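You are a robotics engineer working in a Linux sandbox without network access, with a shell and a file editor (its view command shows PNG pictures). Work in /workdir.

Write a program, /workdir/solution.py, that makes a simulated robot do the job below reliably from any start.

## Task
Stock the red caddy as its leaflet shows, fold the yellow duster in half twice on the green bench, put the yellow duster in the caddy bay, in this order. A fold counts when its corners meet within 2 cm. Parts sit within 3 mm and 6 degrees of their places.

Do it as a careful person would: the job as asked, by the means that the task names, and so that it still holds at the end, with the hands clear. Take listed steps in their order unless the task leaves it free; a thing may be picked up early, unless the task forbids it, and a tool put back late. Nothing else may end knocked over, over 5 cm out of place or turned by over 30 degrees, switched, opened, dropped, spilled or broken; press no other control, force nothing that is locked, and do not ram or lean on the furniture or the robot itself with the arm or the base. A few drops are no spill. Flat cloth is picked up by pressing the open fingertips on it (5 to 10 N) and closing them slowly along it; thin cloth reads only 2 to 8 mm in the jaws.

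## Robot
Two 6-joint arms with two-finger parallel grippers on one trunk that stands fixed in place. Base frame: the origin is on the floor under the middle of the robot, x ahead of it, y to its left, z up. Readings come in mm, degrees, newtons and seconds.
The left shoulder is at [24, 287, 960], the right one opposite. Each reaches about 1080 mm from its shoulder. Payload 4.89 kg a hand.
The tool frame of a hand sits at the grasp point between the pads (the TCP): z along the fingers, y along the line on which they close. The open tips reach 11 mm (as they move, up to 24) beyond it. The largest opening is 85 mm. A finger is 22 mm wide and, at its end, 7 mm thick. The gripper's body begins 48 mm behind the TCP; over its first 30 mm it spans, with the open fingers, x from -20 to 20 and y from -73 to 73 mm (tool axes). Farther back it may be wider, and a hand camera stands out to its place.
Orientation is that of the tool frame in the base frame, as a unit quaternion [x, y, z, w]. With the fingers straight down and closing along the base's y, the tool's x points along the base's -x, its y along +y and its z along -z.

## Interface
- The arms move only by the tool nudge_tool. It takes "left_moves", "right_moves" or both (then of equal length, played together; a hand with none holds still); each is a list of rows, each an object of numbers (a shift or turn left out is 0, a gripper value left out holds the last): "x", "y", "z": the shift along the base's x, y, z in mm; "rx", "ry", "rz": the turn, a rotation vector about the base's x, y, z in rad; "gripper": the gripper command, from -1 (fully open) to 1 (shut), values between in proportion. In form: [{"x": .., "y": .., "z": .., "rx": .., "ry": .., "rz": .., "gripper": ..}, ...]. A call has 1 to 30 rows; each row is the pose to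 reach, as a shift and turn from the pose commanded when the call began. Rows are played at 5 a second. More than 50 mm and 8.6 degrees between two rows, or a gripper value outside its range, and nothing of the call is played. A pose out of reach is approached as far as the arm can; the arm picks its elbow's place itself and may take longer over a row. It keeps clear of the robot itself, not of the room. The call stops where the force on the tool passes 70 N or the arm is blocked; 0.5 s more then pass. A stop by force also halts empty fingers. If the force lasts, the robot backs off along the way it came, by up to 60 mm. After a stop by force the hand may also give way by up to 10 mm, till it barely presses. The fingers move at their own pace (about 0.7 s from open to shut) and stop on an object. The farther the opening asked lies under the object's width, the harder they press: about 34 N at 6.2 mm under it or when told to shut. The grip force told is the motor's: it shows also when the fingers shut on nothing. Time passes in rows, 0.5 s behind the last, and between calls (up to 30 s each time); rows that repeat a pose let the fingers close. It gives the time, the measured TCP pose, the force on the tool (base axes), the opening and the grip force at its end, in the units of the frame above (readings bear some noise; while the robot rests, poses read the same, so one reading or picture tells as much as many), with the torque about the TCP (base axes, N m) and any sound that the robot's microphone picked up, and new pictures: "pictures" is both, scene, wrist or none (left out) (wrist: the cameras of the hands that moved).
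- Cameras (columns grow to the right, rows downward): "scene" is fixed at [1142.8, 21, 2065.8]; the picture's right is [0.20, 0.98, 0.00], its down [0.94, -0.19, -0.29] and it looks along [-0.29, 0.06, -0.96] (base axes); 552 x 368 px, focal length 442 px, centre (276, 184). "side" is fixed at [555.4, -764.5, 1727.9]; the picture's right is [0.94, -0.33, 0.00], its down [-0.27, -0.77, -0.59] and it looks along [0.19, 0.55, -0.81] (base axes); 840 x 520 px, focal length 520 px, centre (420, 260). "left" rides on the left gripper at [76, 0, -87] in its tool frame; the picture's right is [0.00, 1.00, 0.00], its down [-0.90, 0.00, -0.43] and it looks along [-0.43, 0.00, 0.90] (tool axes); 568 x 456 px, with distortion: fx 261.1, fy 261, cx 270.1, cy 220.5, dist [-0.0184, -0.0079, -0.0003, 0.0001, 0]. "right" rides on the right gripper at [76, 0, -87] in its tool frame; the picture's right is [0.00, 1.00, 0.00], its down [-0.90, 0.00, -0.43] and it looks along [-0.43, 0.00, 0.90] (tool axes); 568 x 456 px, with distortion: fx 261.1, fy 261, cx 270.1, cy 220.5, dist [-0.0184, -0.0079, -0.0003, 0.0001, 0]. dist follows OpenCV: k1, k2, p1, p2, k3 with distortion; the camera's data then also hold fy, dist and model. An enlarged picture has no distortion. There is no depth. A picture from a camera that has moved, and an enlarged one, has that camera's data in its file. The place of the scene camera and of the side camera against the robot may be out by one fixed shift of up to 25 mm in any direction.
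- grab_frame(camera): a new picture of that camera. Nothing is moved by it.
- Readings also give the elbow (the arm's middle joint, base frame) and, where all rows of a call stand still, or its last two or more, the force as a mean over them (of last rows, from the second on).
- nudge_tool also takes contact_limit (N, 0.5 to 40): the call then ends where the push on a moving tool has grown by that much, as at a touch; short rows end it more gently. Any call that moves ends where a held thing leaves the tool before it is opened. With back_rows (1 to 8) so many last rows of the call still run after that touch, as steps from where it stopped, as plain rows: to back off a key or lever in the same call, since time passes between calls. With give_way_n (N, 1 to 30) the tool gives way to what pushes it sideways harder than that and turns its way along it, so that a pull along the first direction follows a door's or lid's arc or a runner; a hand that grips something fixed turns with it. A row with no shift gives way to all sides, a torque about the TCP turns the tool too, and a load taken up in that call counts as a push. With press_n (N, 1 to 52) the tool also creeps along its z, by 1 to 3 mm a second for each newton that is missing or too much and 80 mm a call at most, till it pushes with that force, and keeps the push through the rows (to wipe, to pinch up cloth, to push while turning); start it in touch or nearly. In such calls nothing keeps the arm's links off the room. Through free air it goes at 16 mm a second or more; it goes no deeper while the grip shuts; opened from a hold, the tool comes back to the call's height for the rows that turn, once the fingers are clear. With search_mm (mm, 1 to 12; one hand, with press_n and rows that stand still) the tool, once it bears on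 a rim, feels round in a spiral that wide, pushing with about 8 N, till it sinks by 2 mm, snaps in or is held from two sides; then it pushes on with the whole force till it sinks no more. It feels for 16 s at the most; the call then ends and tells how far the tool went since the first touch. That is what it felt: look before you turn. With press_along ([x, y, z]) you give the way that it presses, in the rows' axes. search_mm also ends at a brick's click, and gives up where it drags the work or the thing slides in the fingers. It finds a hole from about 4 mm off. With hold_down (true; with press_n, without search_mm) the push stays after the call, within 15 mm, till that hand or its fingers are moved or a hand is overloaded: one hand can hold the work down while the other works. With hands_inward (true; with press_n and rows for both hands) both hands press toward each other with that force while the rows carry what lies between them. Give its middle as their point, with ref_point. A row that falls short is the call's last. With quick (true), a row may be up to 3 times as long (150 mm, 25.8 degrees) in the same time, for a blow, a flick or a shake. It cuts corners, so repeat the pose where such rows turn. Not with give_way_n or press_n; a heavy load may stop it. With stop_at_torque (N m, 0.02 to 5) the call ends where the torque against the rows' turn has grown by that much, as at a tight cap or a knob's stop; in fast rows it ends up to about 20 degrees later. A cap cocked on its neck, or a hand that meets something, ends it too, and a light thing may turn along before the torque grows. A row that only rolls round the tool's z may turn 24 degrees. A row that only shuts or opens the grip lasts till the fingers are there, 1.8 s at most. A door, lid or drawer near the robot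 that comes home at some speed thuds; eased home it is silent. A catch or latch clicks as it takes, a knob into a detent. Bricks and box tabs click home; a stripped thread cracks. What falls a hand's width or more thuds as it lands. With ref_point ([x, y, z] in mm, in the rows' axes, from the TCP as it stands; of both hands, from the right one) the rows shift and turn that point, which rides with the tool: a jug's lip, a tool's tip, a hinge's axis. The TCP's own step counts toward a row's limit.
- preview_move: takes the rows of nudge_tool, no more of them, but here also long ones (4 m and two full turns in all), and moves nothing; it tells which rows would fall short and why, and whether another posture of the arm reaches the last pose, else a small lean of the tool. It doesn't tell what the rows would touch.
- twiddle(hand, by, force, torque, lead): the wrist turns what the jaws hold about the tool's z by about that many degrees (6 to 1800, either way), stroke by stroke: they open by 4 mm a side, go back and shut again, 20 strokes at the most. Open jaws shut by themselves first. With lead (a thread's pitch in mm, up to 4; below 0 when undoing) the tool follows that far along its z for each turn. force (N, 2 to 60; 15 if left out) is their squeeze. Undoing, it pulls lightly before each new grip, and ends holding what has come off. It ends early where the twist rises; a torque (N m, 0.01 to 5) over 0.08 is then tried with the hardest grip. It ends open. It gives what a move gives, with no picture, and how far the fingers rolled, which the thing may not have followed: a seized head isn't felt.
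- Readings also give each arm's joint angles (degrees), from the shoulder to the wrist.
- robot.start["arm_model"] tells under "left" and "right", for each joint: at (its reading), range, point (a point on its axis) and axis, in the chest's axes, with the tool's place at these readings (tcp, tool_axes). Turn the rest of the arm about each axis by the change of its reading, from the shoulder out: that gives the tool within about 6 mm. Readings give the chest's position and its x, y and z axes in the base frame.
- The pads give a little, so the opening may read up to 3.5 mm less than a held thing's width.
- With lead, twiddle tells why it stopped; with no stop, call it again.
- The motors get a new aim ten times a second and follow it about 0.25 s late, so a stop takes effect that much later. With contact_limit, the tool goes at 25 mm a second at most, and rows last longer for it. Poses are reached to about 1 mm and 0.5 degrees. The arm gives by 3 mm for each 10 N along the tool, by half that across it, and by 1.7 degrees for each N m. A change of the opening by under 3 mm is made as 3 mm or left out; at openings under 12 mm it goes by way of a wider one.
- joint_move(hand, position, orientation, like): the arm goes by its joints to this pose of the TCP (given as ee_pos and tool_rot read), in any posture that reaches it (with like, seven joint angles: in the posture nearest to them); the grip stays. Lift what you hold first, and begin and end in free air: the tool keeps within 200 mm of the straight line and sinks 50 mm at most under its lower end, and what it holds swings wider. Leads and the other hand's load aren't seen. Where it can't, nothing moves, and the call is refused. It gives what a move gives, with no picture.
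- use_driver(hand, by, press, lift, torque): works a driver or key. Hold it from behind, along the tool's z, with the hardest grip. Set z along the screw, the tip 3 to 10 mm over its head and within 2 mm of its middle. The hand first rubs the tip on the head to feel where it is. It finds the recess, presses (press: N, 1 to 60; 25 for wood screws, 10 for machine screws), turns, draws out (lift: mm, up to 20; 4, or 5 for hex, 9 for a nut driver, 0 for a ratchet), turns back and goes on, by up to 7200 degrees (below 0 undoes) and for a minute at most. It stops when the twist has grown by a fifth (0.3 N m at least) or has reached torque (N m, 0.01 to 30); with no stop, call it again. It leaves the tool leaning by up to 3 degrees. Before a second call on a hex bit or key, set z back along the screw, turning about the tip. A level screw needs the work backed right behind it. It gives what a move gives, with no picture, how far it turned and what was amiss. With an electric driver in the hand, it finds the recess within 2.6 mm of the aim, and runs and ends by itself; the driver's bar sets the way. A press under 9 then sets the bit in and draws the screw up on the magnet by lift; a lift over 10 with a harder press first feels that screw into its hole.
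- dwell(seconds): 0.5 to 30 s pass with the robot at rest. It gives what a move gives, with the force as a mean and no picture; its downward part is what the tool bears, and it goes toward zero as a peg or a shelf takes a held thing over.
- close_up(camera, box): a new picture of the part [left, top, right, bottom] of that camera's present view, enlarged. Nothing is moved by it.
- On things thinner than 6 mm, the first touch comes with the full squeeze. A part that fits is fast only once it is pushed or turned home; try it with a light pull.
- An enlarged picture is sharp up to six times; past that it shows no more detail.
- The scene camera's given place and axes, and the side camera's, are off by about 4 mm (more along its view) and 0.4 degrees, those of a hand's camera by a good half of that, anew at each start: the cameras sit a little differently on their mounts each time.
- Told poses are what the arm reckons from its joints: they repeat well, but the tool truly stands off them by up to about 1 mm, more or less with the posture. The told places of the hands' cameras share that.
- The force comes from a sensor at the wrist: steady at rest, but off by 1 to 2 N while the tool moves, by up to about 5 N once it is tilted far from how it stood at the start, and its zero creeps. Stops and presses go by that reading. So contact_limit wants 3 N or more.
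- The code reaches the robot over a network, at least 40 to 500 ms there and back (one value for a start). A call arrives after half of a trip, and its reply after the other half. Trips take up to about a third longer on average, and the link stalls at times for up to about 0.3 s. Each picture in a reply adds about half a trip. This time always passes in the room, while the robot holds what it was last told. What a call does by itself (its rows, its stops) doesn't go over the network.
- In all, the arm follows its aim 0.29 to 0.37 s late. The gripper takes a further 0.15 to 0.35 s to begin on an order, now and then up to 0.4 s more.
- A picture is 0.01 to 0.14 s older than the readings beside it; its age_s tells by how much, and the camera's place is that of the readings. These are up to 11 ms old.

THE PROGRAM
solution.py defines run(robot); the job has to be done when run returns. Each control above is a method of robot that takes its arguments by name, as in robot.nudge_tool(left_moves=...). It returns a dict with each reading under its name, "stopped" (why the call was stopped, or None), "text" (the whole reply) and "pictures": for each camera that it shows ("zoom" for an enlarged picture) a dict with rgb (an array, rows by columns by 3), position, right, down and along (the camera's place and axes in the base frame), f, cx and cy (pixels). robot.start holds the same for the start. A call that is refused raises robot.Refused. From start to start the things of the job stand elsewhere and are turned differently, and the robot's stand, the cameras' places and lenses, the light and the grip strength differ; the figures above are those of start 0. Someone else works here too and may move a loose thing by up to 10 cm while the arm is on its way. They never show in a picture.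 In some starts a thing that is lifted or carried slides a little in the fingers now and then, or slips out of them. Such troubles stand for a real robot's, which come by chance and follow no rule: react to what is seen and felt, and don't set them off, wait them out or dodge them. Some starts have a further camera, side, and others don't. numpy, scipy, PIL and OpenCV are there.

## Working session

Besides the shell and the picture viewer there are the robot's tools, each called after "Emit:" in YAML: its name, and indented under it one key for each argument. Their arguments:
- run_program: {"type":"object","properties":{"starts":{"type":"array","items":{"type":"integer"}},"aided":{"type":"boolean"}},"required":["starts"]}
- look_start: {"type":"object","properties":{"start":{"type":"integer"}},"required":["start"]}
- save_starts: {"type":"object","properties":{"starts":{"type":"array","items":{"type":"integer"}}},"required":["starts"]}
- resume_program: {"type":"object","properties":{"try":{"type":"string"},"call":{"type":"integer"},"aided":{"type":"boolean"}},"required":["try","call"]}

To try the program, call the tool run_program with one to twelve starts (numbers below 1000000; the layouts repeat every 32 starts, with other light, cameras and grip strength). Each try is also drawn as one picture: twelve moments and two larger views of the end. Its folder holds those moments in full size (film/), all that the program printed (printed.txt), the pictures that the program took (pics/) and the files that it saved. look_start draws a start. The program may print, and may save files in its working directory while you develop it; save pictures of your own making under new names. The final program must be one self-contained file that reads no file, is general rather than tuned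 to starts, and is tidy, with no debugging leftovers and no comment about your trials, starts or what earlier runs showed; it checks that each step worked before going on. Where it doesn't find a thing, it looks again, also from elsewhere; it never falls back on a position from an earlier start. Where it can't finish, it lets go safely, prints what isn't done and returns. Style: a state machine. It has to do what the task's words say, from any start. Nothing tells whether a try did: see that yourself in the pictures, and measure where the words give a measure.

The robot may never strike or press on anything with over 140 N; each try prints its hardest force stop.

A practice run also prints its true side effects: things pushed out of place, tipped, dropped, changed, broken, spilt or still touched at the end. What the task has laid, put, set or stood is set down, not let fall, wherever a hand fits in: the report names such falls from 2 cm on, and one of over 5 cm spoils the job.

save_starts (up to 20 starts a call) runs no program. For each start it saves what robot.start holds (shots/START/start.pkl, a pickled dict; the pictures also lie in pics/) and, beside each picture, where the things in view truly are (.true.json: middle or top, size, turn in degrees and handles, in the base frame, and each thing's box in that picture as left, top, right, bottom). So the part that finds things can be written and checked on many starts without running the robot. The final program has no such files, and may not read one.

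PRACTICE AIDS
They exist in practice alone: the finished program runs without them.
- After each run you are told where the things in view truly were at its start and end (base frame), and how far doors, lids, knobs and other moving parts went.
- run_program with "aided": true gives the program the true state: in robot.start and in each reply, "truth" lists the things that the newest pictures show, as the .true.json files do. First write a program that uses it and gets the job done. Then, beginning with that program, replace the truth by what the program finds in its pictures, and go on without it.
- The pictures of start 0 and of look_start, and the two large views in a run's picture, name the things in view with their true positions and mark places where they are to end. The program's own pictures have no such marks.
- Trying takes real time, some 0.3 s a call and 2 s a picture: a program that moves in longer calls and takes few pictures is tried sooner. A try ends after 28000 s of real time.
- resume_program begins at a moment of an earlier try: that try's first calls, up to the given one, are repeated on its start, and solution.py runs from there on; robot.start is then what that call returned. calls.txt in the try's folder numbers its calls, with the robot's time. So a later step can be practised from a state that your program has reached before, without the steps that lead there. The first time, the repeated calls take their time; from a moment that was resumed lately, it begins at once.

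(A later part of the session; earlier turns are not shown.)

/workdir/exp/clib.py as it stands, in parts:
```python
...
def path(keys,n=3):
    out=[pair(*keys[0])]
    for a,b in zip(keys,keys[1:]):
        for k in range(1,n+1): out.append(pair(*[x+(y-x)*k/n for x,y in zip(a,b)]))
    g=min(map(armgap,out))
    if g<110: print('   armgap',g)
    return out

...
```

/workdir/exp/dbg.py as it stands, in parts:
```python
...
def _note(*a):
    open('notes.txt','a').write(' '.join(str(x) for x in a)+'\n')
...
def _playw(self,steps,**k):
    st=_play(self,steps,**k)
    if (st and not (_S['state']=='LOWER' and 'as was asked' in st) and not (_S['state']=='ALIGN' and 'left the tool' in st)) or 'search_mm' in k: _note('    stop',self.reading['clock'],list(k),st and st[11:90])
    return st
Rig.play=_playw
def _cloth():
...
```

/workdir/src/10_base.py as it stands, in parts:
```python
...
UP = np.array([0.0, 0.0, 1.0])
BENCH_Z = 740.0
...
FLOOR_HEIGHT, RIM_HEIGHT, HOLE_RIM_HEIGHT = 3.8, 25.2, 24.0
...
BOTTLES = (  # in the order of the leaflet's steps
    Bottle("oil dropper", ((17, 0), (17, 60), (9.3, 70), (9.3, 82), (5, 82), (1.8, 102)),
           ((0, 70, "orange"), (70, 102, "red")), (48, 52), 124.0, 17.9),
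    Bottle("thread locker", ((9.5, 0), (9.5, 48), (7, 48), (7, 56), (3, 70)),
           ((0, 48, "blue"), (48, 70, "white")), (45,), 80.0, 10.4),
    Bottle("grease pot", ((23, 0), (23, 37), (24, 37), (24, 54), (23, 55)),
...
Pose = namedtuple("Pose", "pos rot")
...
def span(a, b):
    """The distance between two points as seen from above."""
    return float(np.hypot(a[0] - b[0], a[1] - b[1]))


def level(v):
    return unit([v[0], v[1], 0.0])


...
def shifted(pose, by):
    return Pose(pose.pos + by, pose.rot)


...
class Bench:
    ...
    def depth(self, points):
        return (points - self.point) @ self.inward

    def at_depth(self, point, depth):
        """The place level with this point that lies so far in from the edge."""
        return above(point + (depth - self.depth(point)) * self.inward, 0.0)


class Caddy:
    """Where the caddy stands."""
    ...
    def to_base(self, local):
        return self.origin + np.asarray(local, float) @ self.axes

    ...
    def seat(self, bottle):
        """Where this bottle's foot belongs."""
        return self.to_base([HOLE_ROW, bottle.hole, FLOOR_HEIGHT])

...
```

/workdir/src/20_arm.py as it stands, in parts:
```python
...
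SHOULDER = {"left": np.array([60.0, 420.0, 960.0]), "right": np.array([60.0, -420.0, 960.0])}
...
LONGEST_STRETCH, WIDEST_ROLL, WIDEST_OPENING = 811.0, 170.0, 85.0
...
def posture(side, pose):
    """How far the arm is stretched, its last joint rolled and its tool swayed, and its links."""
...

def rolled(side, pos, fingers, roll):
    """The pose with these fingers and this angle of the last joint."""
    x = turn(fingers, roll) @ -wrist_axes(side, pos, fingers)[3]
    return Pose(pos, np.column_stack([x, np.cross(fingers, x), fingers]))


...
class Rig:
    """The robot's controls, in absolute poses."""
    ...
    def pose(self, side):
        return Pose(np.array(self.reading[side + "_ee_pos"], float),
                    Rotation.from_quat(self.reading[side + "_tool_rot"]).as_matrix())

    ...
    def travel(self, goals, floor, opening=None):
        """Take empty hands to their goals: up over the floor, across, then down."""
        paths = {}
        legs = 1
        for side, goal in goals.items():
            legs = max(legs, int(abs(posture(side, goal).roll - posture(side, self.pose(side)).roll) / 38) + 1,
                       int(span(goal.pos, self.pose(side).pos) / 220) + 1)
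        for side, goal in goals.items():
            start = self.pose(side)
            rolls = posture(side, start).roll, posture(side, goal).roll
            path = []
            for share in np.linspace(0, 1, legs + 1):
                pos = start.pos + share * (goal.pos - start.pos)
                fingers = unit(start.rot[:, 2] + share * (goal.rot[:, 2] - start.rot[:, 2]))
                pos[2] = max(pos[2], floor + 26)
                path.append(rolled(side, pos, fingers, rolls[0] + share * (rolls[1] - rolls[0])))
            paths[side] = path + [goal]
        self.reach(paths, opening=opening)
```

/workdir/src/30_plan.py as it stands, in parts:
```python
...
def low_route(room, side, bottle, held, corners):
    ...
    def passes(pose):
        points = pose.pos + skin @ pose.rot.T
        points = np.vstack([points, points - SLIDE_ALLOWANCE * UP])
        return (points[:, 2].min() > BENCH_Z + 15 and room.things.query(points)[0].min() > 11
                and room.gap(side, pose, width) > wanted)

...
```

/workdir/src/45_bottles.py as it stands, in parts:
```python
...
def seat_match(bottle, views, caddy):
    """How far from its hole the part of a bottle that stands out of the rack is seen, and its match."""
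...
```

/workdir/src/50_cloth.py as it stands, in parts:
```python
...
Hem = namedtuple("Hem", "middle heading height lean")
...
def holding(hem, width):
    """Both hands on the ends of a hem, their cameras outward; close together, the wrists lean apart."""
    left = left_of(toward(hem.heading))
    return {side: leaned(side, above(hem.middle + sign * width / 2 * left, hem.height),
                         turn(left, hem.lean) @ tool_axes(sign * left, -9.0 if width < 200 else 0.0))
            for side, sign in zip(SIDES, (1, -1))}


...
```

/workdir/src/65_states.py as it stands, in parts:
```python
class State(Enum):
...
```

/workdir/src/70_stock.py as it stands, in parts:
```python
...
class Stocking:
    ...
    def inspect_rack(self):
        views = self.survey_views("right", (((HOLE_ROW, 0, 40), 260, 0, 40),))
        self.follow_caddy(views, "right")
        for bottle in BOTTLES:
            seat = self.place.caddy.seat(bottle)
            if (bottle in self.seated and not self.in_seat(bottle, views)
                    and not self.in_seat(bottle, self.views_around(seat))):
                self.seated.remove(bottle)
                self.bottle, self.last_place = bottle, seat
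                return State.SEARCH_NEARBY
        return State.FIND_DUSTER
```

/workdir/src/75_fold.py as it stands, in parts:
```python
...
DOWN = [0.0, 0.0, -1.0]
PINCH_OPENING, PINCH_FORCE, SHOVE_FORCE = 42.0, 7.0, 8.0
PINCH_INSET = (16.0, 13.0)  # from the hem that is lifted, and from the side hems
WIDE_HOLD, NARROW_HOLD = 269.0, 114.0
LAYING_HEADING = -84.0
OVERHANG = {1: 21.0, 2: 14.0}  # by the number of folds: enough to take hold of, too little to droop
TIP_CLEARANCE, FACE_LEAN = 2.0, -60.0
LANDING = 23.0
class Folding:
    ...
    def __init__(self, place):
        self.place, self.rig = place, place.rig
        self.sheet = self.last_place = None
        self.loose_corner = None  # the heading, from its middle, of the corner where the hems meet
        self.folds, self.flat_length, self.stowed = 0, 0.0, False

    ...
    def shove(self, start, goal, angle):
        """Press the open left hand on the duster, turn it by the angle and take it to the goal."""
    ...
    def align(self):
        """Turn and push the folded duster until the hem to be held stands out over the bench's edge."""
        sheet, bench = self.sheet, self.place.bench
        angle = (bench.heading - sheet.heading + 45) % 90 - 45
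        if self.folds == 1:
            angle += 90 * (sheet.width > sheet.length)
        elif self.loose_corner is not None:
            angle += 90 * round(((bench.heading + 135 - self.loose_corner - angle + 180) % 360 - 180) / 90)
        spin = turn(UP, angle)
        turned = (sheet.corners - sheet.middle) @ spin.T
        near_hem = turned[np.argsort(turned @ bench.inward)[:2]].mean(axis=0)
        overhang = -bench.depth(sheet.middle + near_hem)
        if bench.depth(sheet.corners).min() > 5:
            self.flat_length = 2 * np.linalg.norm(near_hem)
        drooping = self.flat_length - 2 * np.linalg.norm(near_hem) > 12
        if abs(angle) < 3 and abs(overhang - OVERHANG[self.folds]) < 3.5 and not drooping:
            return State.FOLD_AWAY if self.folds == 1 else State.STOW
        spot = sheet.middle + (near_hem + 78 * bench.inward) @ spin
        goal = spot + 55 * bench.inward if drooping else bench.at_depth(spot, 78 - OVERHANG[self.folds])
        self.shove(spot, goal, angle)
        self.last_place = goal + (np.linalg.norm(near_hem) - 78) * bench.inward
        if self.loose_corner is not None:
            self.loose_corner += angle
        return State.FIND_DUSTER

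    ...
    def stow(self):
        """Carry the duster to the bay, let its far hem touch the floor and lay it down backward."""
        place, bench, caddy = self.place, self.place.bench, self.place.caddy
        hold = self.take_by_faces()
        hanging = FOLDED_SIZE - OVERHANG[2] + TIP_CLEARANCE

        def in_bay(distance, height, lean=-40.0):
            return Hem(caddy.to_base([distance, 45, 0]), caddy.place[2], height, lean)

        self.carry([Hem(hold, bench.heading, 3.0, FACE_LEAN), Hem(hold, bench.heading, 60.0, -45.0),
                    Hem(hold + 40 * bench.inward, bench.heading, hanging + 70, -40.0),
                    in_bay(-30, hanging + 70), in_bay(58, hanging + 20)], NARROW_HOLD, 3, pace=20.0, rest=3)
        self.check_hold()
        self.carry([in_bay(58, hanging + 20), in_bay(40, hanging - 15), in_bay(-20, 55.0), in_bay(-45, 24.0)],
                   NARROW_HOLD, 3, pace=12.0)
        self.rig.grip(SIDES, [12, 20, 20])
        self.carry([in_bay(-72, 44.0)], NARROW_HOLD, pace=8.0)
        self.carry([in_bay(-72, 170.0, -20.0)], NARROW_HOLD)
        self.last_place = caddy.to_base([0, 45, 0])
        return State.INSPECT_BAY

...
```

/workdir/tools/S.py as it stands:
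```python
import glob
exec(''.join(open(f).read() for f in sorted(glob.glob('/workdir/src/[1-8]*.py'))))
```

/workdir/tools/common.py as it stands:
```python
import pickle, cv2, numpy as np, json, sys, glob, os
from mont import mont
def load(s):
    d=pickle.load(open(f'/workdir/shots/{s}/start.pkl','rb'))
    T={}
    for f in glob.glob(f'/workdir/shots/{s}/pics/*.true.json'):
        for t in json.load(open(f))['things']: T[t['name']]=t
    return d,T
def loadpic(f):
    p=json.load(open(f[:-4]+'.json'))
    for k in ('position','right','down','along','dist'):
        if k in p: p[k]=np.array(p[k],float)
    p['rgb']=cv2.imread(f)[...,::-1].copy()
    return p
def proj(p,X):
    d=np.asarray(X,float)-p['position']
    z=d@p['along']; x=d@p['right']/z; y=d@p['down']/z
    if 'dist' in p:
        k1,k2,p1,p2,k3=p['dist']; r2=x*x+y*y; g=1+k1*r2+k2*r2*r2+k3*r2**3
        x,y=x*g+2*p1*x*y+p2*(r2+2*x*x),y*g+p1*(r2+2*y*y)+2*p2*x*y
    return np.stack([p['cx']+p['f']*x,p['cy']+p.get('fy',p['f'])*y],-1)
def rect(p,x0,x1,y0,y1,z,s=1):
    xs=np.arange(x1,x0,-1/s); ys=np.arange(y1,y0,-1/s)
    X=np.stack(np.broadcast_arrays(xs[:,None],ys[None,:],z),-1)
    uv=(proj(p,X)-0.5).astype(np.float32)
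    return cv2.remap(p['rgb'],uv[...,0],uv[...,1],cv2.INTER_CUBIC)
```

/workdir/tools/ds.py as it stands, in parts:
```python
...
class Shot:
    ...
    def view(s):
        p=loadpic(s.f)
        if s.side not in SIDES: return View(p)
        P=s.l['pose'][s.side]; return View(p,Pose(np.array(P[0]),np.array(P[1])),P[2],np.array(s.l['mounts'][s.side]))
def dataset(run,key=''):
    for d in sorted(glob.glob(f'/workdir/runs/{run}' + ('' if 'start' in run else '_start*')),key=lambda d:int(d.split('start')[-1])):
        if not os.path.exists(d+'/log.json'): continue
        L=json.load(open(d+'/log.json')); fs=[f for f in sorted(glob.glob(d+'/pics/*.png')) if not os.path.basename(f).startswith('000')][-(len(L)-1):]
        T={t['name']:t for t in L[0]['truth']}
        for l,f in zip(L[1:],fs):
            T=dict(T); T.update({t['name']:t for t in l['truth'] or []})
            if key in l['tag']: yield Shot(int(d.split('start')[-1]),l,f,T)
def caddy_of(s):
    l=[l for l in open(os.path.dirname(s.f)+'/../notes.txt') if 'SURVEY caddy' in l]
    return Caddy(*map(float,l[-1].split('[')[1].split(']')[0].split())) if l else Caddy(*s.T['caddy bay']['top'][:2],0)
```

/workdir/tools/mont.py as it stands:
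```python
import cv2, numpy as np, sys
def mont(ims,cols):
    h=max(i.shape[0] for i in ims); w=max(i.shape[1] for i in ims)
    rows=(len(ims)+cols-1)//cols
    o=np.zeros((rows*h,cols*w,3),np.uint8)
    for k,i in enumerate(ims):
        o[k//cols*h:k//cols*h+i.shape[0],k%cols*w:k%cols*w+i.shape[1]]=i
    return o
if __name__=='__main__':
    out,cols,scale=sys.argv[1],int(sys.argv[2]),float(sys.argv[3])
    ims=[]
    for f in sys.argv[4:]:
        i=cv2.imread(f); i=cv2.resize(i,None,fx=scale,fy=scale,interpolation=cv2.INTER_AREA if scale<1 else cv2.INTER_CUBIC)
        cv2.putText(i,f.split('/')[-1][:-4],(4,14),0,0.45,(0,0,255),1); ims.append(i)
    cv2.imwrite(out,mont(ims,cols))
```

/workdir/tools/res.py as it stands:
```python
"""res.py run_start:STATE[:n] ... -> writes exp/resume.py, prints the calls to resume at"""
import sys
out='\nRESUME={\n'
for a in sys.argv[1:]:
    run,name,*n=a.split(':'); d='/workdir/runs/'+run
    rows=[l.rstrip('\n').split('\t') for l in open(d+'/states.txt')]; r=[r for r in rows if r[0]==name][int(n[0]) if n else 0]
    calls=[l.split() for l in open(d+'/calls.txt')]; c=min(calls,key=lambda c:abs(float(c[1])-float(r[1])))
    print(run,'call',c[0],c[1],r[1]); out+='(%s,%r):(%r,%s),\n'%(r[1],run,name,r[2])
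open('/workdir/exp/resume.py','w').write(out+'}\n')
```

```bash
cd /workdir && python3 tools/cl.py 038 | sed 's/!![^F]*F1/F1/'; python3 tools/sum.py 038 | cut -c1-400 | sed 's/ F1<.*//'; grep -h faces runs/038*/notes.txt | tr -d '\n '
```

```text
 32 F1 2,-6 6,-7 a a | F2 1,2 0,2 1,2 <8> a a a | c3 -12 | END 5,5 5,4 6,3 <11>
 33 F1 0,-8 5,-9 a a a | F2 -1,1 4,-1 2,3 <8> a a | c3 -7 | END 0,1 0,6 -4,2 <12>
 37 F1 1,-6 6,-9 a a | F2 1,2 -1,1 -1,1 <8> a a a | c3 -12 | END 0,2 1,0 1,-1 <6>
 38 F1 1,-8 6,-7 a a | F2 1,1 -1,2 -1,2 <7> a a a | c3 -11 | END 3,3 1,2 -1,0 <6>
 41 F1 1,-7 5,-8 a a | F2 2,2 1,1 1,0 <8> a a a | c3 -9 | END 1,4 1,4 5,3 <11>
 43 F1 0,-7 5,-8 a a | F2 1,1 3,-1 3,-1 <9> a a a | c3 -13 | END 1,3 3,4 6,3 <10>
 48 F1 0,-7 4,-10 a a a a a a a a a a a a a a a a a !! the duster does not lie flat and square
 50 F1 0,-6 4,-9 a a | F2 -2,5 -1,2 -4,2 <9> a a a | c3 -12 | END -1,1 2,1 4,-1 <9>
 52 F1 0,-8 5,-9 a a | F2 0,1 0,-1 -2,-1 <8> a a | c3 -13 | END 2,2 4,2 5,-1 <8>
 53 F1 1,-8 6,-7 a a | F2 1,1 1,5 1,5 <9> a a a | c3 -7 | END 6,6 4,6 5,5 <11>
038_start32
038_start33
038_start37
038_start38 search[    stop 166.4 ['press] !! the grease pot did not go down to its place NEAR(greas err [-0. 0.4 0.3] tilt 0 axis [0.0, 0.0, 1)
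038_start41 !! r 4 (right hand): the held thing left the tool NEAR(oil d err [0.5 0.6 0. ] tilt 0 axis [0.0, 0.0, 1)
038_start43 search[it sank and bears agai] !! r 27 (right hand): the held thing left the too NEAR(graph err [ 3.1 -1.4 0.3] tilt 90 axis [0.84, -0) !! r 6 (right hand): the held thing left the tool NEAR(graph err [-0.6 -0.3 -0.7] tilt 90 axis [-0.92, )
038_start48 !! the thread locker has slipped NEAR(threa err [-1.2 0.1 -0.2] tilt 0 axis [0.0, 0.0,) search[it sank and bears agai] !! the right hand fell short NEAR(greas err [-1.2 0.1 0.5] tilt 0 axis [0.0, 0.0, ) !! r 15 (right hand): the held thing left the too NEAR(greas err [-1. 1. -1.2] tilt 89 axis [0.98, 0.17)
038_start50
038_start52
038_start53 search[it sank and bears agai]
faces[2.4,2.4]faces[4.1,6.8]faces[2.3,11.9]faces[4.1,4.9]faces[2.6,3.3]faces[4.3,5.3]faces[2.7,2.7]faces[5.7,6.3]faces[2.3,2.3]faces[6.1,7.2]faces[2.4,2.8]faces[5.2,5.2]faces[2.7,2.3]faces[6.1,7.6]faces[2.8,2.8]faces[5.9,6.6]faces[2.4,2.4]faces[4.0,5.2]
```

```bash
cd /workdir && grep -E "FIND_DUSTER|SURVEY|stop|!!" runs/038_start48/notes.txt | sed 's/FIND_DUSTER/FD/' | cut -c1-165; grep -B3 -A3 "fell short" runs/038_start48/notes.txt | cut -c1-180; grep -E "FIND_DUSTER|faces" runs/038_start33/notes.txt | sed 's/FIND_DUSTER/FD/' | cut -c1-165
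```

```text
  47  49s 9 SURVEY caddy [ 821.8 -140.2    0.2] bench 594.0 0.0 mounts [ 0.7 -0.2  0.6  0.1 -0.1 -0.2] [-1.7  0.6  2.2 -0.1  0.1  0.1] gre 2.1 lea 3.7 oil 2.4 gra 2.
  !! Setback the thread locker has slipped
    stop 126.3 ['contact_limit'] row 15 (right hand): the force on the tool changed by as much as was asked; the
    stop 190.9 ['press_n', 'press_along', 'search_mm'] row 3 (right hand): it sank and bears again, or is held from two sides; the com
  !! Setback the right hand fell short
    stop 239.9 [] row 15 (right hand): the held thing left the tool; the commanded pose is now th
  !! Setback stopped in row 15 (right hand): the held thing left the tool; the commanded pose is now the measured one
 468   9s 48 FD 620,422 698,177 981,241 896,522 hd 16.8 291 x 275 fill 1.02 || 618,421,1 694,174,1 981,238,1 896,522,1 top 30 | 296 294 | 258 296 407 402
 528  10s 55 FD 612,199 626,57 926,96 903,235 hd 7.3 298 x 142 fill 1.04 || 903,228,5 614,190,7 610,200,2 903,235,1 top 18 | 8 12 | 291 295 294 293
 544   4s 56 FD 576,209 585,71 873,69 869,212 hd 0.9 291 x 140 fill 1.07 || 867,213,1 576,200,3 573,210,-1 869,210,1 top 14 | 4 11 | 291 296 294 293
 558   3s 57 FD 566,195 595,67 866,66 864,209 hd 3.1 284 x 137 fill 1.09 || 862,210,1 570,199,0 574,212,-18 864,207,1 top 14 | 4 23 | 292 291 289 294
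 574   3s 58 FD 627,217 616,72 911,56 915,200 hd -3.2 292 x 145 fill 1.04 || 915,200,1 627,205,4 625,216,2 917,197,1 top 15 | 4 11 | 288 293 290 290
 589   3s 59 FD 576,210 590,71 871,67 867,210 hd 1.0 287 x 141 fill 1.08 || 866,212,1 574,200,2 572,211,-3 868,209,1 top 14 | 4 12 | 292 296 294 294
 604   3s 60 FD 575,197 596,67 861,64 859,208 hd 2.2 274 x 137 fill 1.07 || 857,208,1 570,204,-16 577,213,-24 860,205,1 top 14 | 4 14 | 288 284 281 290
 619   4s 61 FD 621,215 611,71 905,53 911,198 hd -3.4 293 x 145 fill 1.04 || 910,198,1 620,209,3 619,215,2 912,195,1 top 15 | 4 6 | 290 294 291 292
 634   4s 62 FD 577,209 587,73 873,66 869,209 hd 0.4 290 x 140 fill 1.07 || 868,210,1 574,204,0 574,211,-4 870,207,1 top 14 | 4 8 | 294 296 294 296
 649   3s 63 FD 593,211 597,64 863,67 860,210 hd 0.6 266 x 145 fill 1.04 || 858,211,1 575,207,-20 576,211,-24 860,208,1 top 14 | 4 6 | 284 285 283 286
 664   3s 64 FD 620,210 618,66 914,66 912,210 hd 0.0 294 x 144 fill 1.05 || 910,211,1 620,207,3 618,211,1 912,208,1 top 14 | 4 5 | 290 294 292 292
 680   3s 65 FD 576,205 592,68 874,70 867,213 hd 2.1 286 x 140 fill 1.08 || 867,213,1 574,206,-4 573,210,-7 869,210,1 top 14 | 4 5 | 293 296 294 295
 694   3s 66 FD 594,212 595,68 859,62 859,205 hd -0.9 264 x 144 fill 1.05 || 859,205,1 577,211,-21 577,214,-24 861,202,1 top 14 | 4 4 | 283 285 283 285
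 710   3s 67 FD 619,212 614,68 910,62 912,206 hd -1.3 294 x 144 fill 1.05 || 910,206,1 619,209,3 618,212,1 912,203,1 top 14 | 4 4 | 291 294 292 293
 726   4s 68 FD 577,208 595,65 872,66 869,210 hd 1.6 284 x 144 fill 1.06 || 868,211,1 574,208,-3 573,211,-5 870,208,1 top 14 | 4 4 | 294 297 295 296
 740   3s 69 FD 594,214 596,68 856,60 860,203 hd -1.4 263 x 145 fill 1.04 || 858,205,1 576,211,-22 576,214,-24 860,202,1 top 14 | 4 4 | 283 285 283 285
 757   5s 70 FD 617,210 613,65 910,64 909,208 hd -0.4 294 x 144 fill 1.04 || 907,209,1 616,207,3 615,210,1 909,205,1 top 14 | 4 4 | 291 294 292 293
 772   3s 71 FD 578,206 596,65 871,63 869,208 hd 1.4 283 x 144 fill 1.06 || 867,208,1 574,206,-4 573,209,-7 869,205,1 top 14 | 4 4 | 293 296 294 295
  !! Setback the duster does not lie flat and square
 787   3s 72 FD 594,212 597,64 855,59 857,203 hd -0.8 261 x 146 fill 1.03 || 855,204,1 576,208,-25 576,212,-27 857,201,1 top 14 | 4 4 | 280 283 281 282
    stop 190.9 ['press_n', 'press_along', 'search_mm'] row 3 (right hand): it sank and bears again, or is held from two sides; the com
 191  13s 19 LOWER threa err [-0.2  1.  -0.2] tilt 0 axis [0.0, 0.0, 1.0] w 18.9 off [ 2.8 -0.9  0.3] F [0.4, 2.4, 1.3]
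 194   5s 20 RELEASE threa err [-2.2  1.2 -0.2] tilt 0 axis [0.0, 0.0, 1.0]
  !! Setback the right hand fell short
 197   3s 20 HOVER greas err [-1.9 -0.9  0.5] tilt 0 axis [0.0, 0.0, 1.0] right (30, 46, 6.0, 20.0) score 13.9
    label grease pot 0.54
 219  20s 23 SEARCH_NEARBY greas err [-1.2  0.1  0.5] tilt 0 axis [0.0, 0.0, 1.0]
 277   9s 31 FD 631,258 701,11 986,69 909,351 hd 15.3 291 x 274 fill 1.02 || 628,260,1 697,11,1 986,66,1 909,352,1 top 30 | 296 294 | 258 296 407 402
 340   8s 38 FD 617,197 631,55 929,91 907,232 hd 7.0 297 x 142 fill 1.04 || 908,224,6 619,189,7 614,198,2 908,232,1 top 17 | 9 11 | 291 296 295 292
 356   4s 39 FD 581,208 582,66 878,64 874,208 hd 0.2 294 x 142 fill 1.06 || 873,199,4 581,199,4 577,209,1 874,208,1 top 15 | 10 11 | 292 297 296 293
 372   5s 40 FD 579,208 580,71 873,62 871,206 hd -0.5 293 x 140 fill 1.07 || 870,198,4 578,199,3 574,209,0 871,206,1 top 15 | 9 11 | 292 297 296 293
    faces [2.3, 11.9]
 417   5s 43 FD 621,209 620,58 770,61 765,211 hd 0.9 147 x 150 fill 1.04 || 759,207,2 764,205,6 762,209,8 760,206,1 top 21 | 2 5 | 7 8 7 6
 435   3s 44 FD 590,202 584,60 738,54 738,204 hd -0.9 151 x 147 fill 1.05 || 589,197,2 591,202,7 587,198,8 590,198,1 top 21 | 2 6 | 7 8 6 7
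    faces [4.1, 4.9]
```

```bash
cd /workdir && python3 - <<'E'
def sub(p,a,b):
    s=open(p).read(); assert s.count(a)==1,(p,a,s.count(a)); open(p,'w').write(s.replace(a,b))
p='src/75_fold.py'; s=open(p).read()
sub(p,"OVERHANG = {1: 21.0, 2: 14.0}  # by the number of folds: enough to take hold of, too little to droop\n","OVERHANG = 15.0  # over the bench's edge: enough to take hold of, too little to droop\n")
old=s[s.index("        overhang = -bench.depth(sheet.middle + near_hem)"):s.index("        if self.loose_corner is not None:\n            self.loose_corner += angle")]
sub(p,old,'''        half_length = np.linalg.norm(near_hem)
        if bench.depth(sheet.corners).min() > 5:
            self.flat_length = 2 * half_length
        drooping = max(self.flat_length - 2 * half_length - 5, 0.0)
        overhang = drooping - bench.depth(sheet.middle + near_hem)
        if abs(angle) < 3 and abs(overhang - OVERHANG) < 2 + self.shoves / 2:
            self.shoves = 0
            return State.FOLD_AWAY if self.folds == 1 else State.STOW
        spot = sheet.middle + (near_hem + SHOVE_INSET * bench.inward) @ spin
        goal = bench.at_depth(spot, SHOVE_INSET + drooping - OVERHANG)
        self.shove(spot, goal, angle)
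        self.shoves += 1
        self.last_place = goal + (half_length - SHOVE_INSET) * bench.inward
''')
sub(p,"OVERHANG[2]","OVERHANG")
sub(p,"self.folds, self.flat_length, self.stowed = 0, 0.0, False","self.folds, self.shoves, self.flat_length, self.stowed = 0, 0, 0.0, False")
sub(p,"PINCH_OPENING, PINCH_FORCE, SHOVE_FORCE = 42.0, 7.0, 8.0\n","PINCH_OPENING, PINCH_FORCE = 42.0, 7.0\nSHOVE_FORCE, SHOVE_INSET = 8.0, 78.0\n")
p='exp/dbg.py'
sub(p,"    return st\nRig.play=_playw","""    for s in steps:
        if not st and 'press_n' not in k and np.linalg.norm(self.pose(s).pos-steps[s][-1][0].pos)>8: _note('  !! short',s,self.pose(s).pos,steps[s][-1][0].pos,len(steps[s]),self.reading['text'][:600].replace('\\n',' / '))
    return st
Rig.play=_playw""")
E
cat > exp/stop.py <<'E'

def hook(S,stocking,folding,place):
    S[State.GRASP]=S[State.GRASP]._replace(most_visits=0); S[State.SEARCH_NEARBY]=S[State.SEARCH_NEARBY]._replace(most_visits=0)
E
grep -n HOVER runs/038_start48/states.txt | cut -c1-20; python3 tools/res.py 038_start48:HOVER:3; ./mk exp/resume.py exp/stop.py exp/dbg.py
```

```text
4:HOVER	47.2	[{'fixe
10:HOVER	88.9	[{'fix
16:HOVER	153.1	[{'fi
22:HOVER	194.2	[{'fi
25:HOVER	219.0	[{'fi
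31:HOVER	264.3	[{'fi
37:HOVER	294.7	[{'fi
43:HOVER	326.4	[{'fi
49:HOVER	354.7	[{'fi
55:HOVER	382.9	[{'fi
61:HOVER	414.6	[{'fi
038_start48 call 76 194.2 194.2
```

Emit:
resume_program:
  try: "038_start48"
  call: 76
  aided: true

```text
start 48: the program ran to its end; ended at 202 s after 2 calls; force stops 0; side effects: none; picture: runs/039_start48/film.png
truly, at the start (base frame, mm): oil dropper middle [689.0, -380.0, 791.0], turned 33.0 degrees; thread locker middle [646.0, -37.0, 775.0], turned 175.0 degrees; grease pot middle [661.0, -140.0, 767.0], turned -97.0 degrees; sealant stick middle [677.0, -275.0, 777.0], turned -100.0 degrees; leak tester middle [663.0, 86.0, 787.0], turned -172.0 degrees; graphite puffer middle [733.0, 65.0, 778.0], turned 60.0 degrees; yellow duster middle [798.0, 338.0, 742.0], its own corners [[618.0, 421.0, 741.0], [694.0, 174.0, 741.0], [981.0, 238.0, 741.0], [896.0, 522.0, 741.0]], 94% lying open; green bench top [946.0, 160.0, 740.0], turned -90.0 degrees; caddy bay top [823.0, -140.0, 744.0], turned -90.0 degrees
truly, at the end (base frame, mm): oil dropper middle [965.0, -17.0, 795.0], turned -101.0 degrees; thread locker middle [965.0, -61.0, 779.0], turned 109.0 degrees; grease pot middle [661.0, -140.0, 767.0], turned -97.0 degrees; sealant stick middle [677.0, -275.0, 777.0], turned -100.0 degrees; leak tester middle [663.0, 86.0, 787.0], turned -172.0 degrees; graphite puffer middle [733.0, 65.0, 778.0], turned 60.0 degrees; yellow duster middle [798.0, 338.0, 742.0], its own corners [[618.0, 421.0, 741.0], [694.0, 174.0, 741.0], [981.0, 238.0, 741.0], [896.0, 522.0, 741.0]], 94% lying open; green bench top [946.0, 160.0, 740.0], turned -90.0 degrees; caddy bay top [823.0, -140.0, 744.0], turned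 -90.0 degrees
HOVER: the right hand fell short
Not done: the grease pot is not in its hole; the sealant stick is not in its hole; the leak tester is not in its hole; the graphite puffer is not in its hole; the duster is not folded twice; the duster is not in the bay.
```

```bash
cd /workdir && cat runs/039_start48/notes.txt | cut -c1-900
```

```text
resumed (194.2, '038_start48') HOVER 194.2
  !! short right [963.6 -65.4 880.5] [ 662.  -140.1  835. ] 19 clock: 196.2 / left_ee_pos: [479.5, 519.5, 1049.9] / left_tool_rot: [-0.001, 1.0, -0.002, 0.001] / left_force: [0.3, -0.3, 0.0] / left_wrist_torque: [0.03, 0.07, -0.01] / left_grip_width: 85.0 / left_grip_force: 0.1 / left_joint angles: [-31.6, -9.9, 0.0, 112.6, 102.8, 89.8, -31.5] / left_elbow: [2.0, 376.1, 1378.9] / right_ee_pos: [963.6, -65.4, 880.5] / right_tool_rot: [0.705, 0.637, 0.223, -0.218] / right_force: [0.2, 1.8, -0.6] / right_wrist_torque: [-0.12, 0.02, 0.0] / right_grip_width: 67.9 / right_grip_force: 0.1 / right_joint angles: [4.9, 81.9, 0.0, 1.5, 89.6, 54.2, 102.7] / right_elbow: [479.1, -377.1, 1020.0] / righ
  !! Setback the right hand fell short
 196   2s 1 HOVER greas err [-1.9 -0.9  0.5] tilt 0 axis [0.0, 0.0, 1.0] right (30, 46, 6.0, 20.0) score 13.9
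```

```bash
cd /workdir && sed -i 's/self.reading\[.text.\]\[:600\]/self.reading["text"][-420:]/' exp/dbg.py && python3 - <<'E'
import sys; sys.path.insert(0,'/workdir/tools')
from S import *
p=Pose(np.array([963.6,-65.4,880.5]),Rotation.from_quat([0.705,0.637,0.223,-0.218]).as_matrix())
for dz in (0,-30,-60,-90,21): print(dz,posture('right',shifted(p,dz*UP))[:3])
E
./mk exp/resume.py exp/stop.py exp/dbg.py
```

```text
0 (np.float64(816.8668409421103), np.float64(102.72212799087552), np.float64(35.88301168711315))
-30 (np.float64(813.5672723981538), np.float64(102.72212799087552), np.float64(35.88301168711315))
-60 (np.float64(811.3642693661095), np.float64(102.72212799087552), np.float64(35.88301168711315))
-90 (np.float64(810.2667761241538), np.float64(102.72212799087552), np.float64(35.88301168711315))
21 (np.float64(819.8220820459173), np.float64(102.72212799087552), np.float64(35.88301168711315))
```

Emit:
resume_program:
  try: "038_start48"
  call: 76
  aided: true

```text
start 48: the program ran to its end; ended at 202 s after 2 calls; force stops 0; side effects: none; picture: runs/040_start48/film.png
truly, at the start (base frame, mm): oil dropper middle [689.0, -380.0, 791.0], turned 33.0 degrees; thread locker middle [646.0, -37.0, 775.0], turned 175.0 degrees; grease pot middle [661.0, -140.0, 767.0], turned -97.0 degrees; sealant stick middle [677.0, -275.0, 777.0], turned -100.0 degrees; leak tester middle [663.0, 86.0, 787.0], turned -172.0 degrees; graphite puffer middle [733.0, 65.0, 778.0], turned 60.0 degrees; yellow duster middle [798.0, 338.0, 742.0], its own corners [[618.0, 421.0, 741.0], [694.0, 174.0, 741.0], [981.0, 238.0, 741.0], [896.0, 522.0, 741.0]], 94% lying open; green bench top [946.0, 160.0, 740.0], turned -90.0 degrees; caddy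 bay top [823.0, -140.0, 744.0], turned -90.0 degrees
truly, at the end (base frame, mm): oil dropper middle [965.0, -17.0, 795.0], turned -101.0 degrees; thread locker middle [965.0, -61.0, 779.0], turned 109.0 degrees; grease pot middle [661.0, -140.0, 767.0], turned -97.0 degrees; sealant stick middle [677.0, -275.0, 777.0], turned -100.0 degrees; leak tester middle [663.0, 86.0, 787.0], turned -172.0 degrees; graphite puffer middle [733.0, 65.0, 778.0], turned 60.0 degrees; yellow duster middle [798.0, 338.0, 742.0], its own corners [[618.0, 421.0, 741.0], [694.0, 174.0, 741.0], [981.0, 238.0, 741.0], [896.0, 522.0, 741.0]], 94% lying open; green bench top [946.0, 160.0, 740.0], turned -90.0 degrees; caddy bay top [823.0, -140.0, 744.0], turned -90.0 degrees
HOVER: the right hand fell short
Not done: the grease pot is not in its hole; the sealant stick is not in its hole; the leak tester is not in its hole; the graphite puffer is not in its hole; the duster is not folded twice; the duster is not in the bay.
```

```bash
cd /workdir && cat runs/040_start48/notes.txt | cut -c1-900; sed -n 75,78p runs/038_start48/calls.txt; grep -E "threa" runs/038_start48/notes.txt | tail -5 | cut -c1-150
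```

```text
resumed (194.2, '038_start48') HOVER 194.2
  !! short right [963.6 -65.4 880.5] [ 662.  -140.1  835. ] 19 orce: 0.1 / right_joint angles: [4.9, 81.9, 0.0, 1.5, 89.6, 54.2, 102.7] / right_elbow: [479.1, -377.1, 1020.0] / right hand out of reach, approached as far as the arm can: row 1 (row 1: joint 3 at its end (1 is at the shoulder); short by 21.0 mm and 0.0 degrees) / right joints allow a turn about the tool's z of: [70.0, -270.0] / chest position: [0.1, -0.1, 960.0] / chest axes: [[1.0, 0.0, 0.0], [0.0, 1.0, 0.0], [0.0, 0.0, 1.0]]
  !! Setback the right hand fell short
 196   3s 1 HOVER greas err [-1.9 -0.9  0.5] tilt 0 axis [0.0, 0.0, 1.0] right (30, 46, 6.0, 20.0) score 13.9
75 192.7 s nudge_tool
76 194.2 s nudge_tool
77 194.4 s grab_frame
78 196.9 s nudge_tool
 162   5s 18 HOVER threa err [-0.2  1.  -0.2] tilt 0 axis [0.0, 0.0, 1.0] right (36, 45, 6.0, 20.0) score 7.0
 171   6s 19 GRASP threa err [-0.2  1.  -0.2] tilt 0 axis [0.0, 0.0, 1.0] w 18.9 off [-111.3   11.8   -0.2] F [0.1, 0.2, 0.2]
 178   5s 19 CARRY threa err [-0.2  1.  -0.2] tilt 0 axis [0.0, 0.0, 1.0] w 18.9 off [-0.2  0.5 55.2] F [-0.2, 1.2, -0.3]
 191  13s 19 LOWER threa err [-0.2  1.  -0.2] tilt 0 axis [0.0, 0.0, 1.0] w 18.9 off [ 2.8 -0.9  0.3] F [0.4, 2.4, 1.3]
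 194   5s 20 RELEASE threa err [-2.2  1.2 -0.2] tilt 0 axis [0.0, 0.0, 1.0]
```

```bash
cd /workdir && python3 - <<'E'
def sub(p,a,b):
    s=open(p).read(); assert s.count(a)==1,(p,a,s.count(a)); open(p,'w').write(s.replace(a,b))
p='src/20_arm.py'
sub(p,'''def rolled(side''','''def drawn_in(side, pose):
    """The pose, drawn toward the shoulder as far as the arm's length asks."""
    for _ in range(40):
        if posture(side, pose).stretch < LONGEST_STRETCH:
            break
        pose = shifted(pose, 4 * level(SHOULDER[side] - pose.pos))
    return pose


def rolled(side''')
sub(p,"path.append(rolled(side, pos, fingers, rolls[0] + share * (rolls[1] - rolls[0])))","path.append(drawn_in(side, rolled(side, pos, fingers, rolls[0] + share * (rolls[1] - rolls[0]))))")
sub('src/30_plan.py',"points[:, 2].min() > BENCH_Z + 15","points[:, 2].min() > BENCH_Z + FLOOR_HEIGHT + 3")
E
ls pics | head -30; ls runs | head -8; ls runs/00*/pics | grep -i zoom | head; python3 -c "
import cv2;print(cv2.imread('/workdir/runs/038_start37/film.png').shape)"
```

```text
004_start3
005_start3
006_start3
007_start7
008_start7
009_start7
010_start7
011_start0
001_zoom.json
001_zoom.png
002_zoom.json
002_zoom.png
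005_zoom.json
005_zoom.png
006_zoom.json
006_zoom.png
007_zoom.json
007_zoom.png
(1000, 1280, 3)
```

View /workdir/runs/038_start37/film.png

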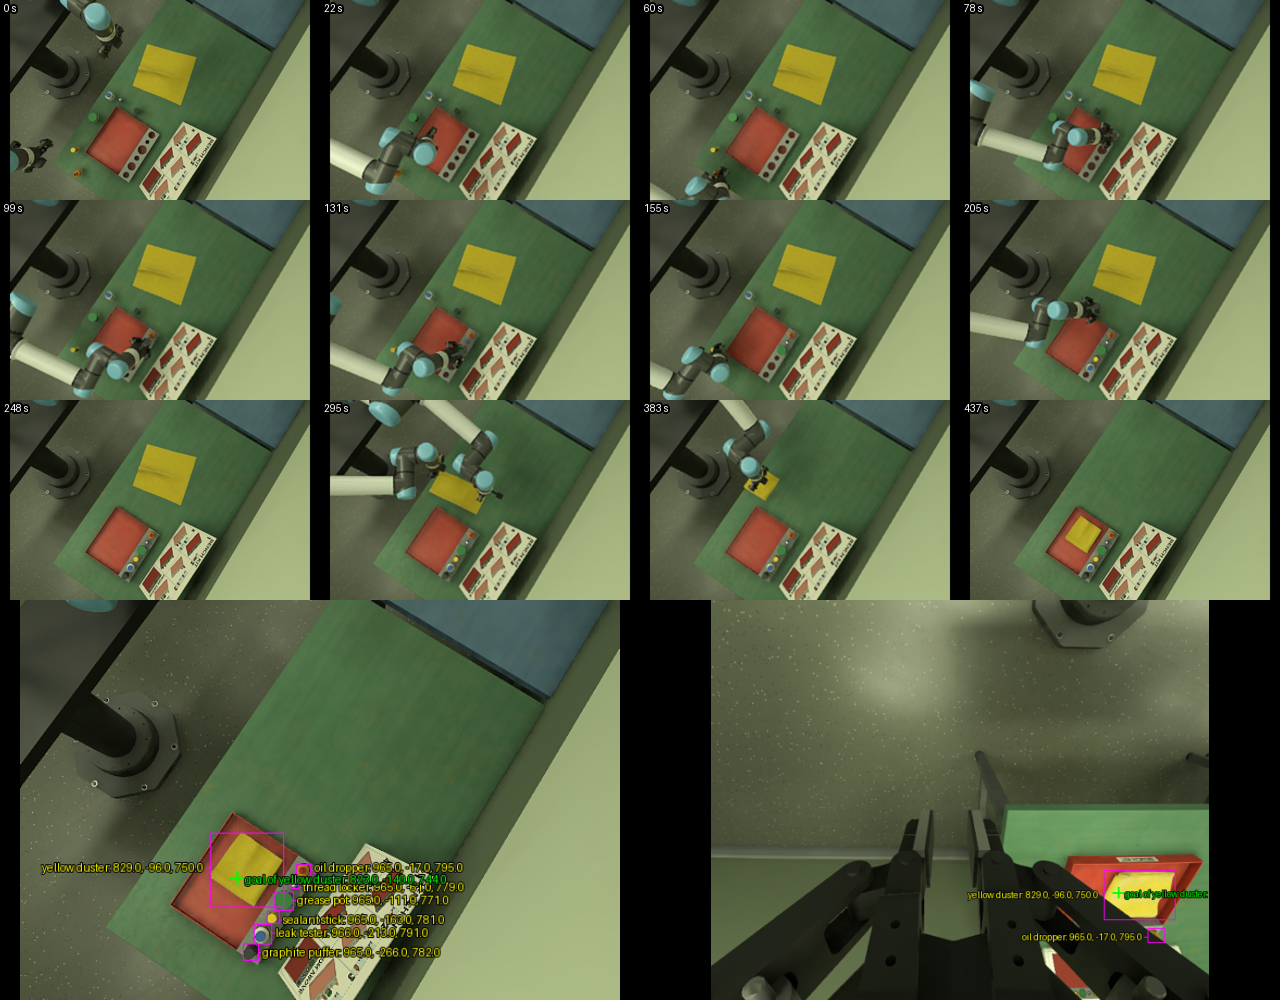

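```bash
cd /workdir && python3 - <<'E'
import sys; sys.path.insert(0,'/workdir/tools')
from S import *
for cx in (823,873):
  for cy in (-290,-240,-190,-140,-90):
    c=Caddy(cx,cy,0); o=[]
    for off in (0,15,30,45):
        h=Hem(c.to_base([58,off,0]),0,153.,-40.); P=holding(h,114.); p=P['left']
        o.append('%d: %.0f sway %.0f z%s'%(off,posture('left',p).stretch,posture('left',p).sway,p.rot[:,2].round(2).tolist()))
    print(cx,cy,' | '.join(o[::3]))
E
python3 tools/mont.py /tmp/a.png 2 1 $(ls runs/004_start3/pics/*zoom.png | head -2)
```

```text
823 -290 0: 799 sway 13 z[0.68, -0.19, -0.71] | 45: 779 sway 12 z[0.63, -0.16, -0.76]
823 -240 0: 776 sway 12 z[0.63, -0.16, -0.76] | 45: 747 sway 10 z[0.63, -0.16, -0.76]
823 -190 0: 744 sway 10 z[0.63, -0.16, -0.76] | 45: 717 sway 8 z[0.63, -0.16, -0.76]
823 -140 0: 715 sway 8 z[0.63, -0.16, -0.76] | 45: 689 sway 6 z[0.63, -0.16, -0.76]
823 -90 0: 687 sway 5 z[0.63, -0.16, -0.76] | 45: 664 sway 3 z[0.63, -0.16, -0.76]
873 -290 0: 824 sway 10 z[0.92, -0.37, -0.13] | 45: 799 sway 10 z[0.72, -0.21, -0.66]
873 -240 0: 800 sway 10 z[0.7, -0.2, -0.69] | 45: 788 sway 9 z[0.63, -0.16, -0.76]
873 -190 0: 785 sway 9 z[0.63, -0.16, -0.76] | 45: 759 sway 7 z[0.63, -0.16, -0.76]
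873 -140 0: 756 sway 7 z[0.63, -0.16, -0.76] | 45: 733 sway 5 z[0.63, -0.16, -0.76]
873 -90 0: 730 sway 5 z[0.63, -0.16, -0.76] | 45: 708 sway 3 z[0.63, -0.16, -0.76]
```

View /tmp/a.png

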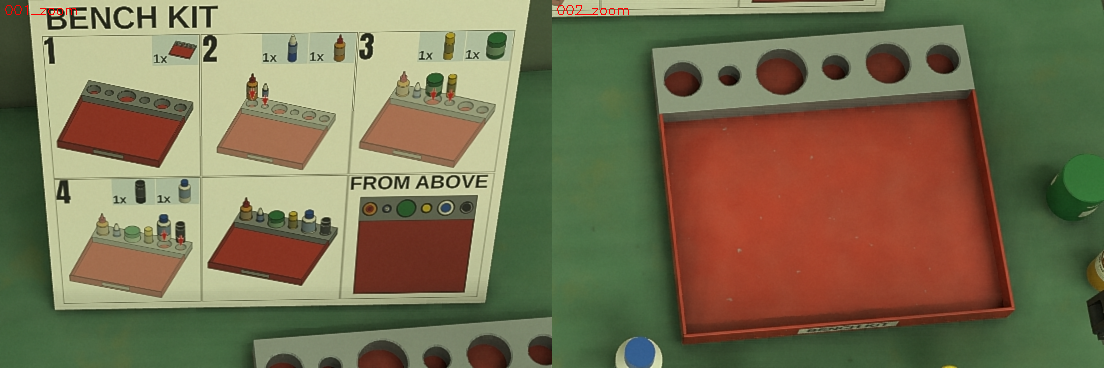

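```bash
cd /workdir && cat > tools/ts.py <<'E'
import sys; sys.path.insert(0,'/workdir/tools')
from ds import *
from multiprocessing import Pool
jobs=[s for run in sys.argv[1:] for s in dataset(run,'RELEASE')]
def job(s):
    bay=s.T['caddy bay']; cad=caddy_of(s)
    if span(cad.origin,bay['top'])>4: cad=Caddy(*bay['top'][:2],bay['yaw']+90)
    P=np.array(s.l['pose'][s.side][0]); b=min(BOTTLES,key=lambda b:span(cad.seat(b),P)); T=s.T[b.name]
    off,sc=seat_match(b,[s.view()],cad)
    return b.name,round(sc,2),round(off,1),T['tilt'],s.f
with Pool(2) as p: R=p.map(job,jobs)
for b in BOTTLES:
    r=sorted(x[1:] for x in R if x[0]==b.name); print(b.name,len(r),[x[:3] for x in r[:4]],'median',r[len(r)//2][0],'maxoff',sorted(x[1] for x in r)[-3:],[x for x in r if x[2]>5])
E
python3 tools/ts.py 034 035 038
```

```text
oil dropper 34 [(0.27, 1.8, 90), (0.3, 2.3, 99), (0.54, 0.3, 0), (0.56, 1.4, 0)] median 0.59 maxoff [1.6, 1.8, 2.3] [(0.27, 1.8, 90, '/workdir/runs/034_start5/pics/045_right.png'), (0.3, 2.3, 99, '/workdir/runs/034_start5/pics/213_right.png')]
thread locker 32 [(0.36, 2.1, 0), (0.38, 1.1, 0), (0.38, 2.5, 0), (0.39, 1.7, 0)] median 0.42 maxoff [2.5, 2.7, 2.7] []
grease pot 32 [(0.67, 0.4, 0), (0.68, 0.5, 0), (0.68, 0.5, 0), (0.68, 0.6, 0)] median 0.7 maxoff [1.4, 1.5, 1.6] []
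sealant stick 32 [(0.62, 1.0, 0), (0.63, 0.9, 0), (0.65, 0.2, 0), (0.65, 0.4, 0)] median 0.69 maxoff [1.3, 1.6, 1.8] []
leak tester 32 [(0.45, 0.4, 0), (0.46, 0.6, 0), (0.47, 0.2, 0), (0.47, 0.6, 0)] median 0.49 maxoff [1.1, 1.2, 1.2] []
graphite puffer 32 [(0.43, 1.7, 0), (0.49, 0.6, 0), (0.5, 0.5, 0), (0.52, 0.1, 0)] median 0.54 maxoff [1.6, 1.7, 1.7] []
```

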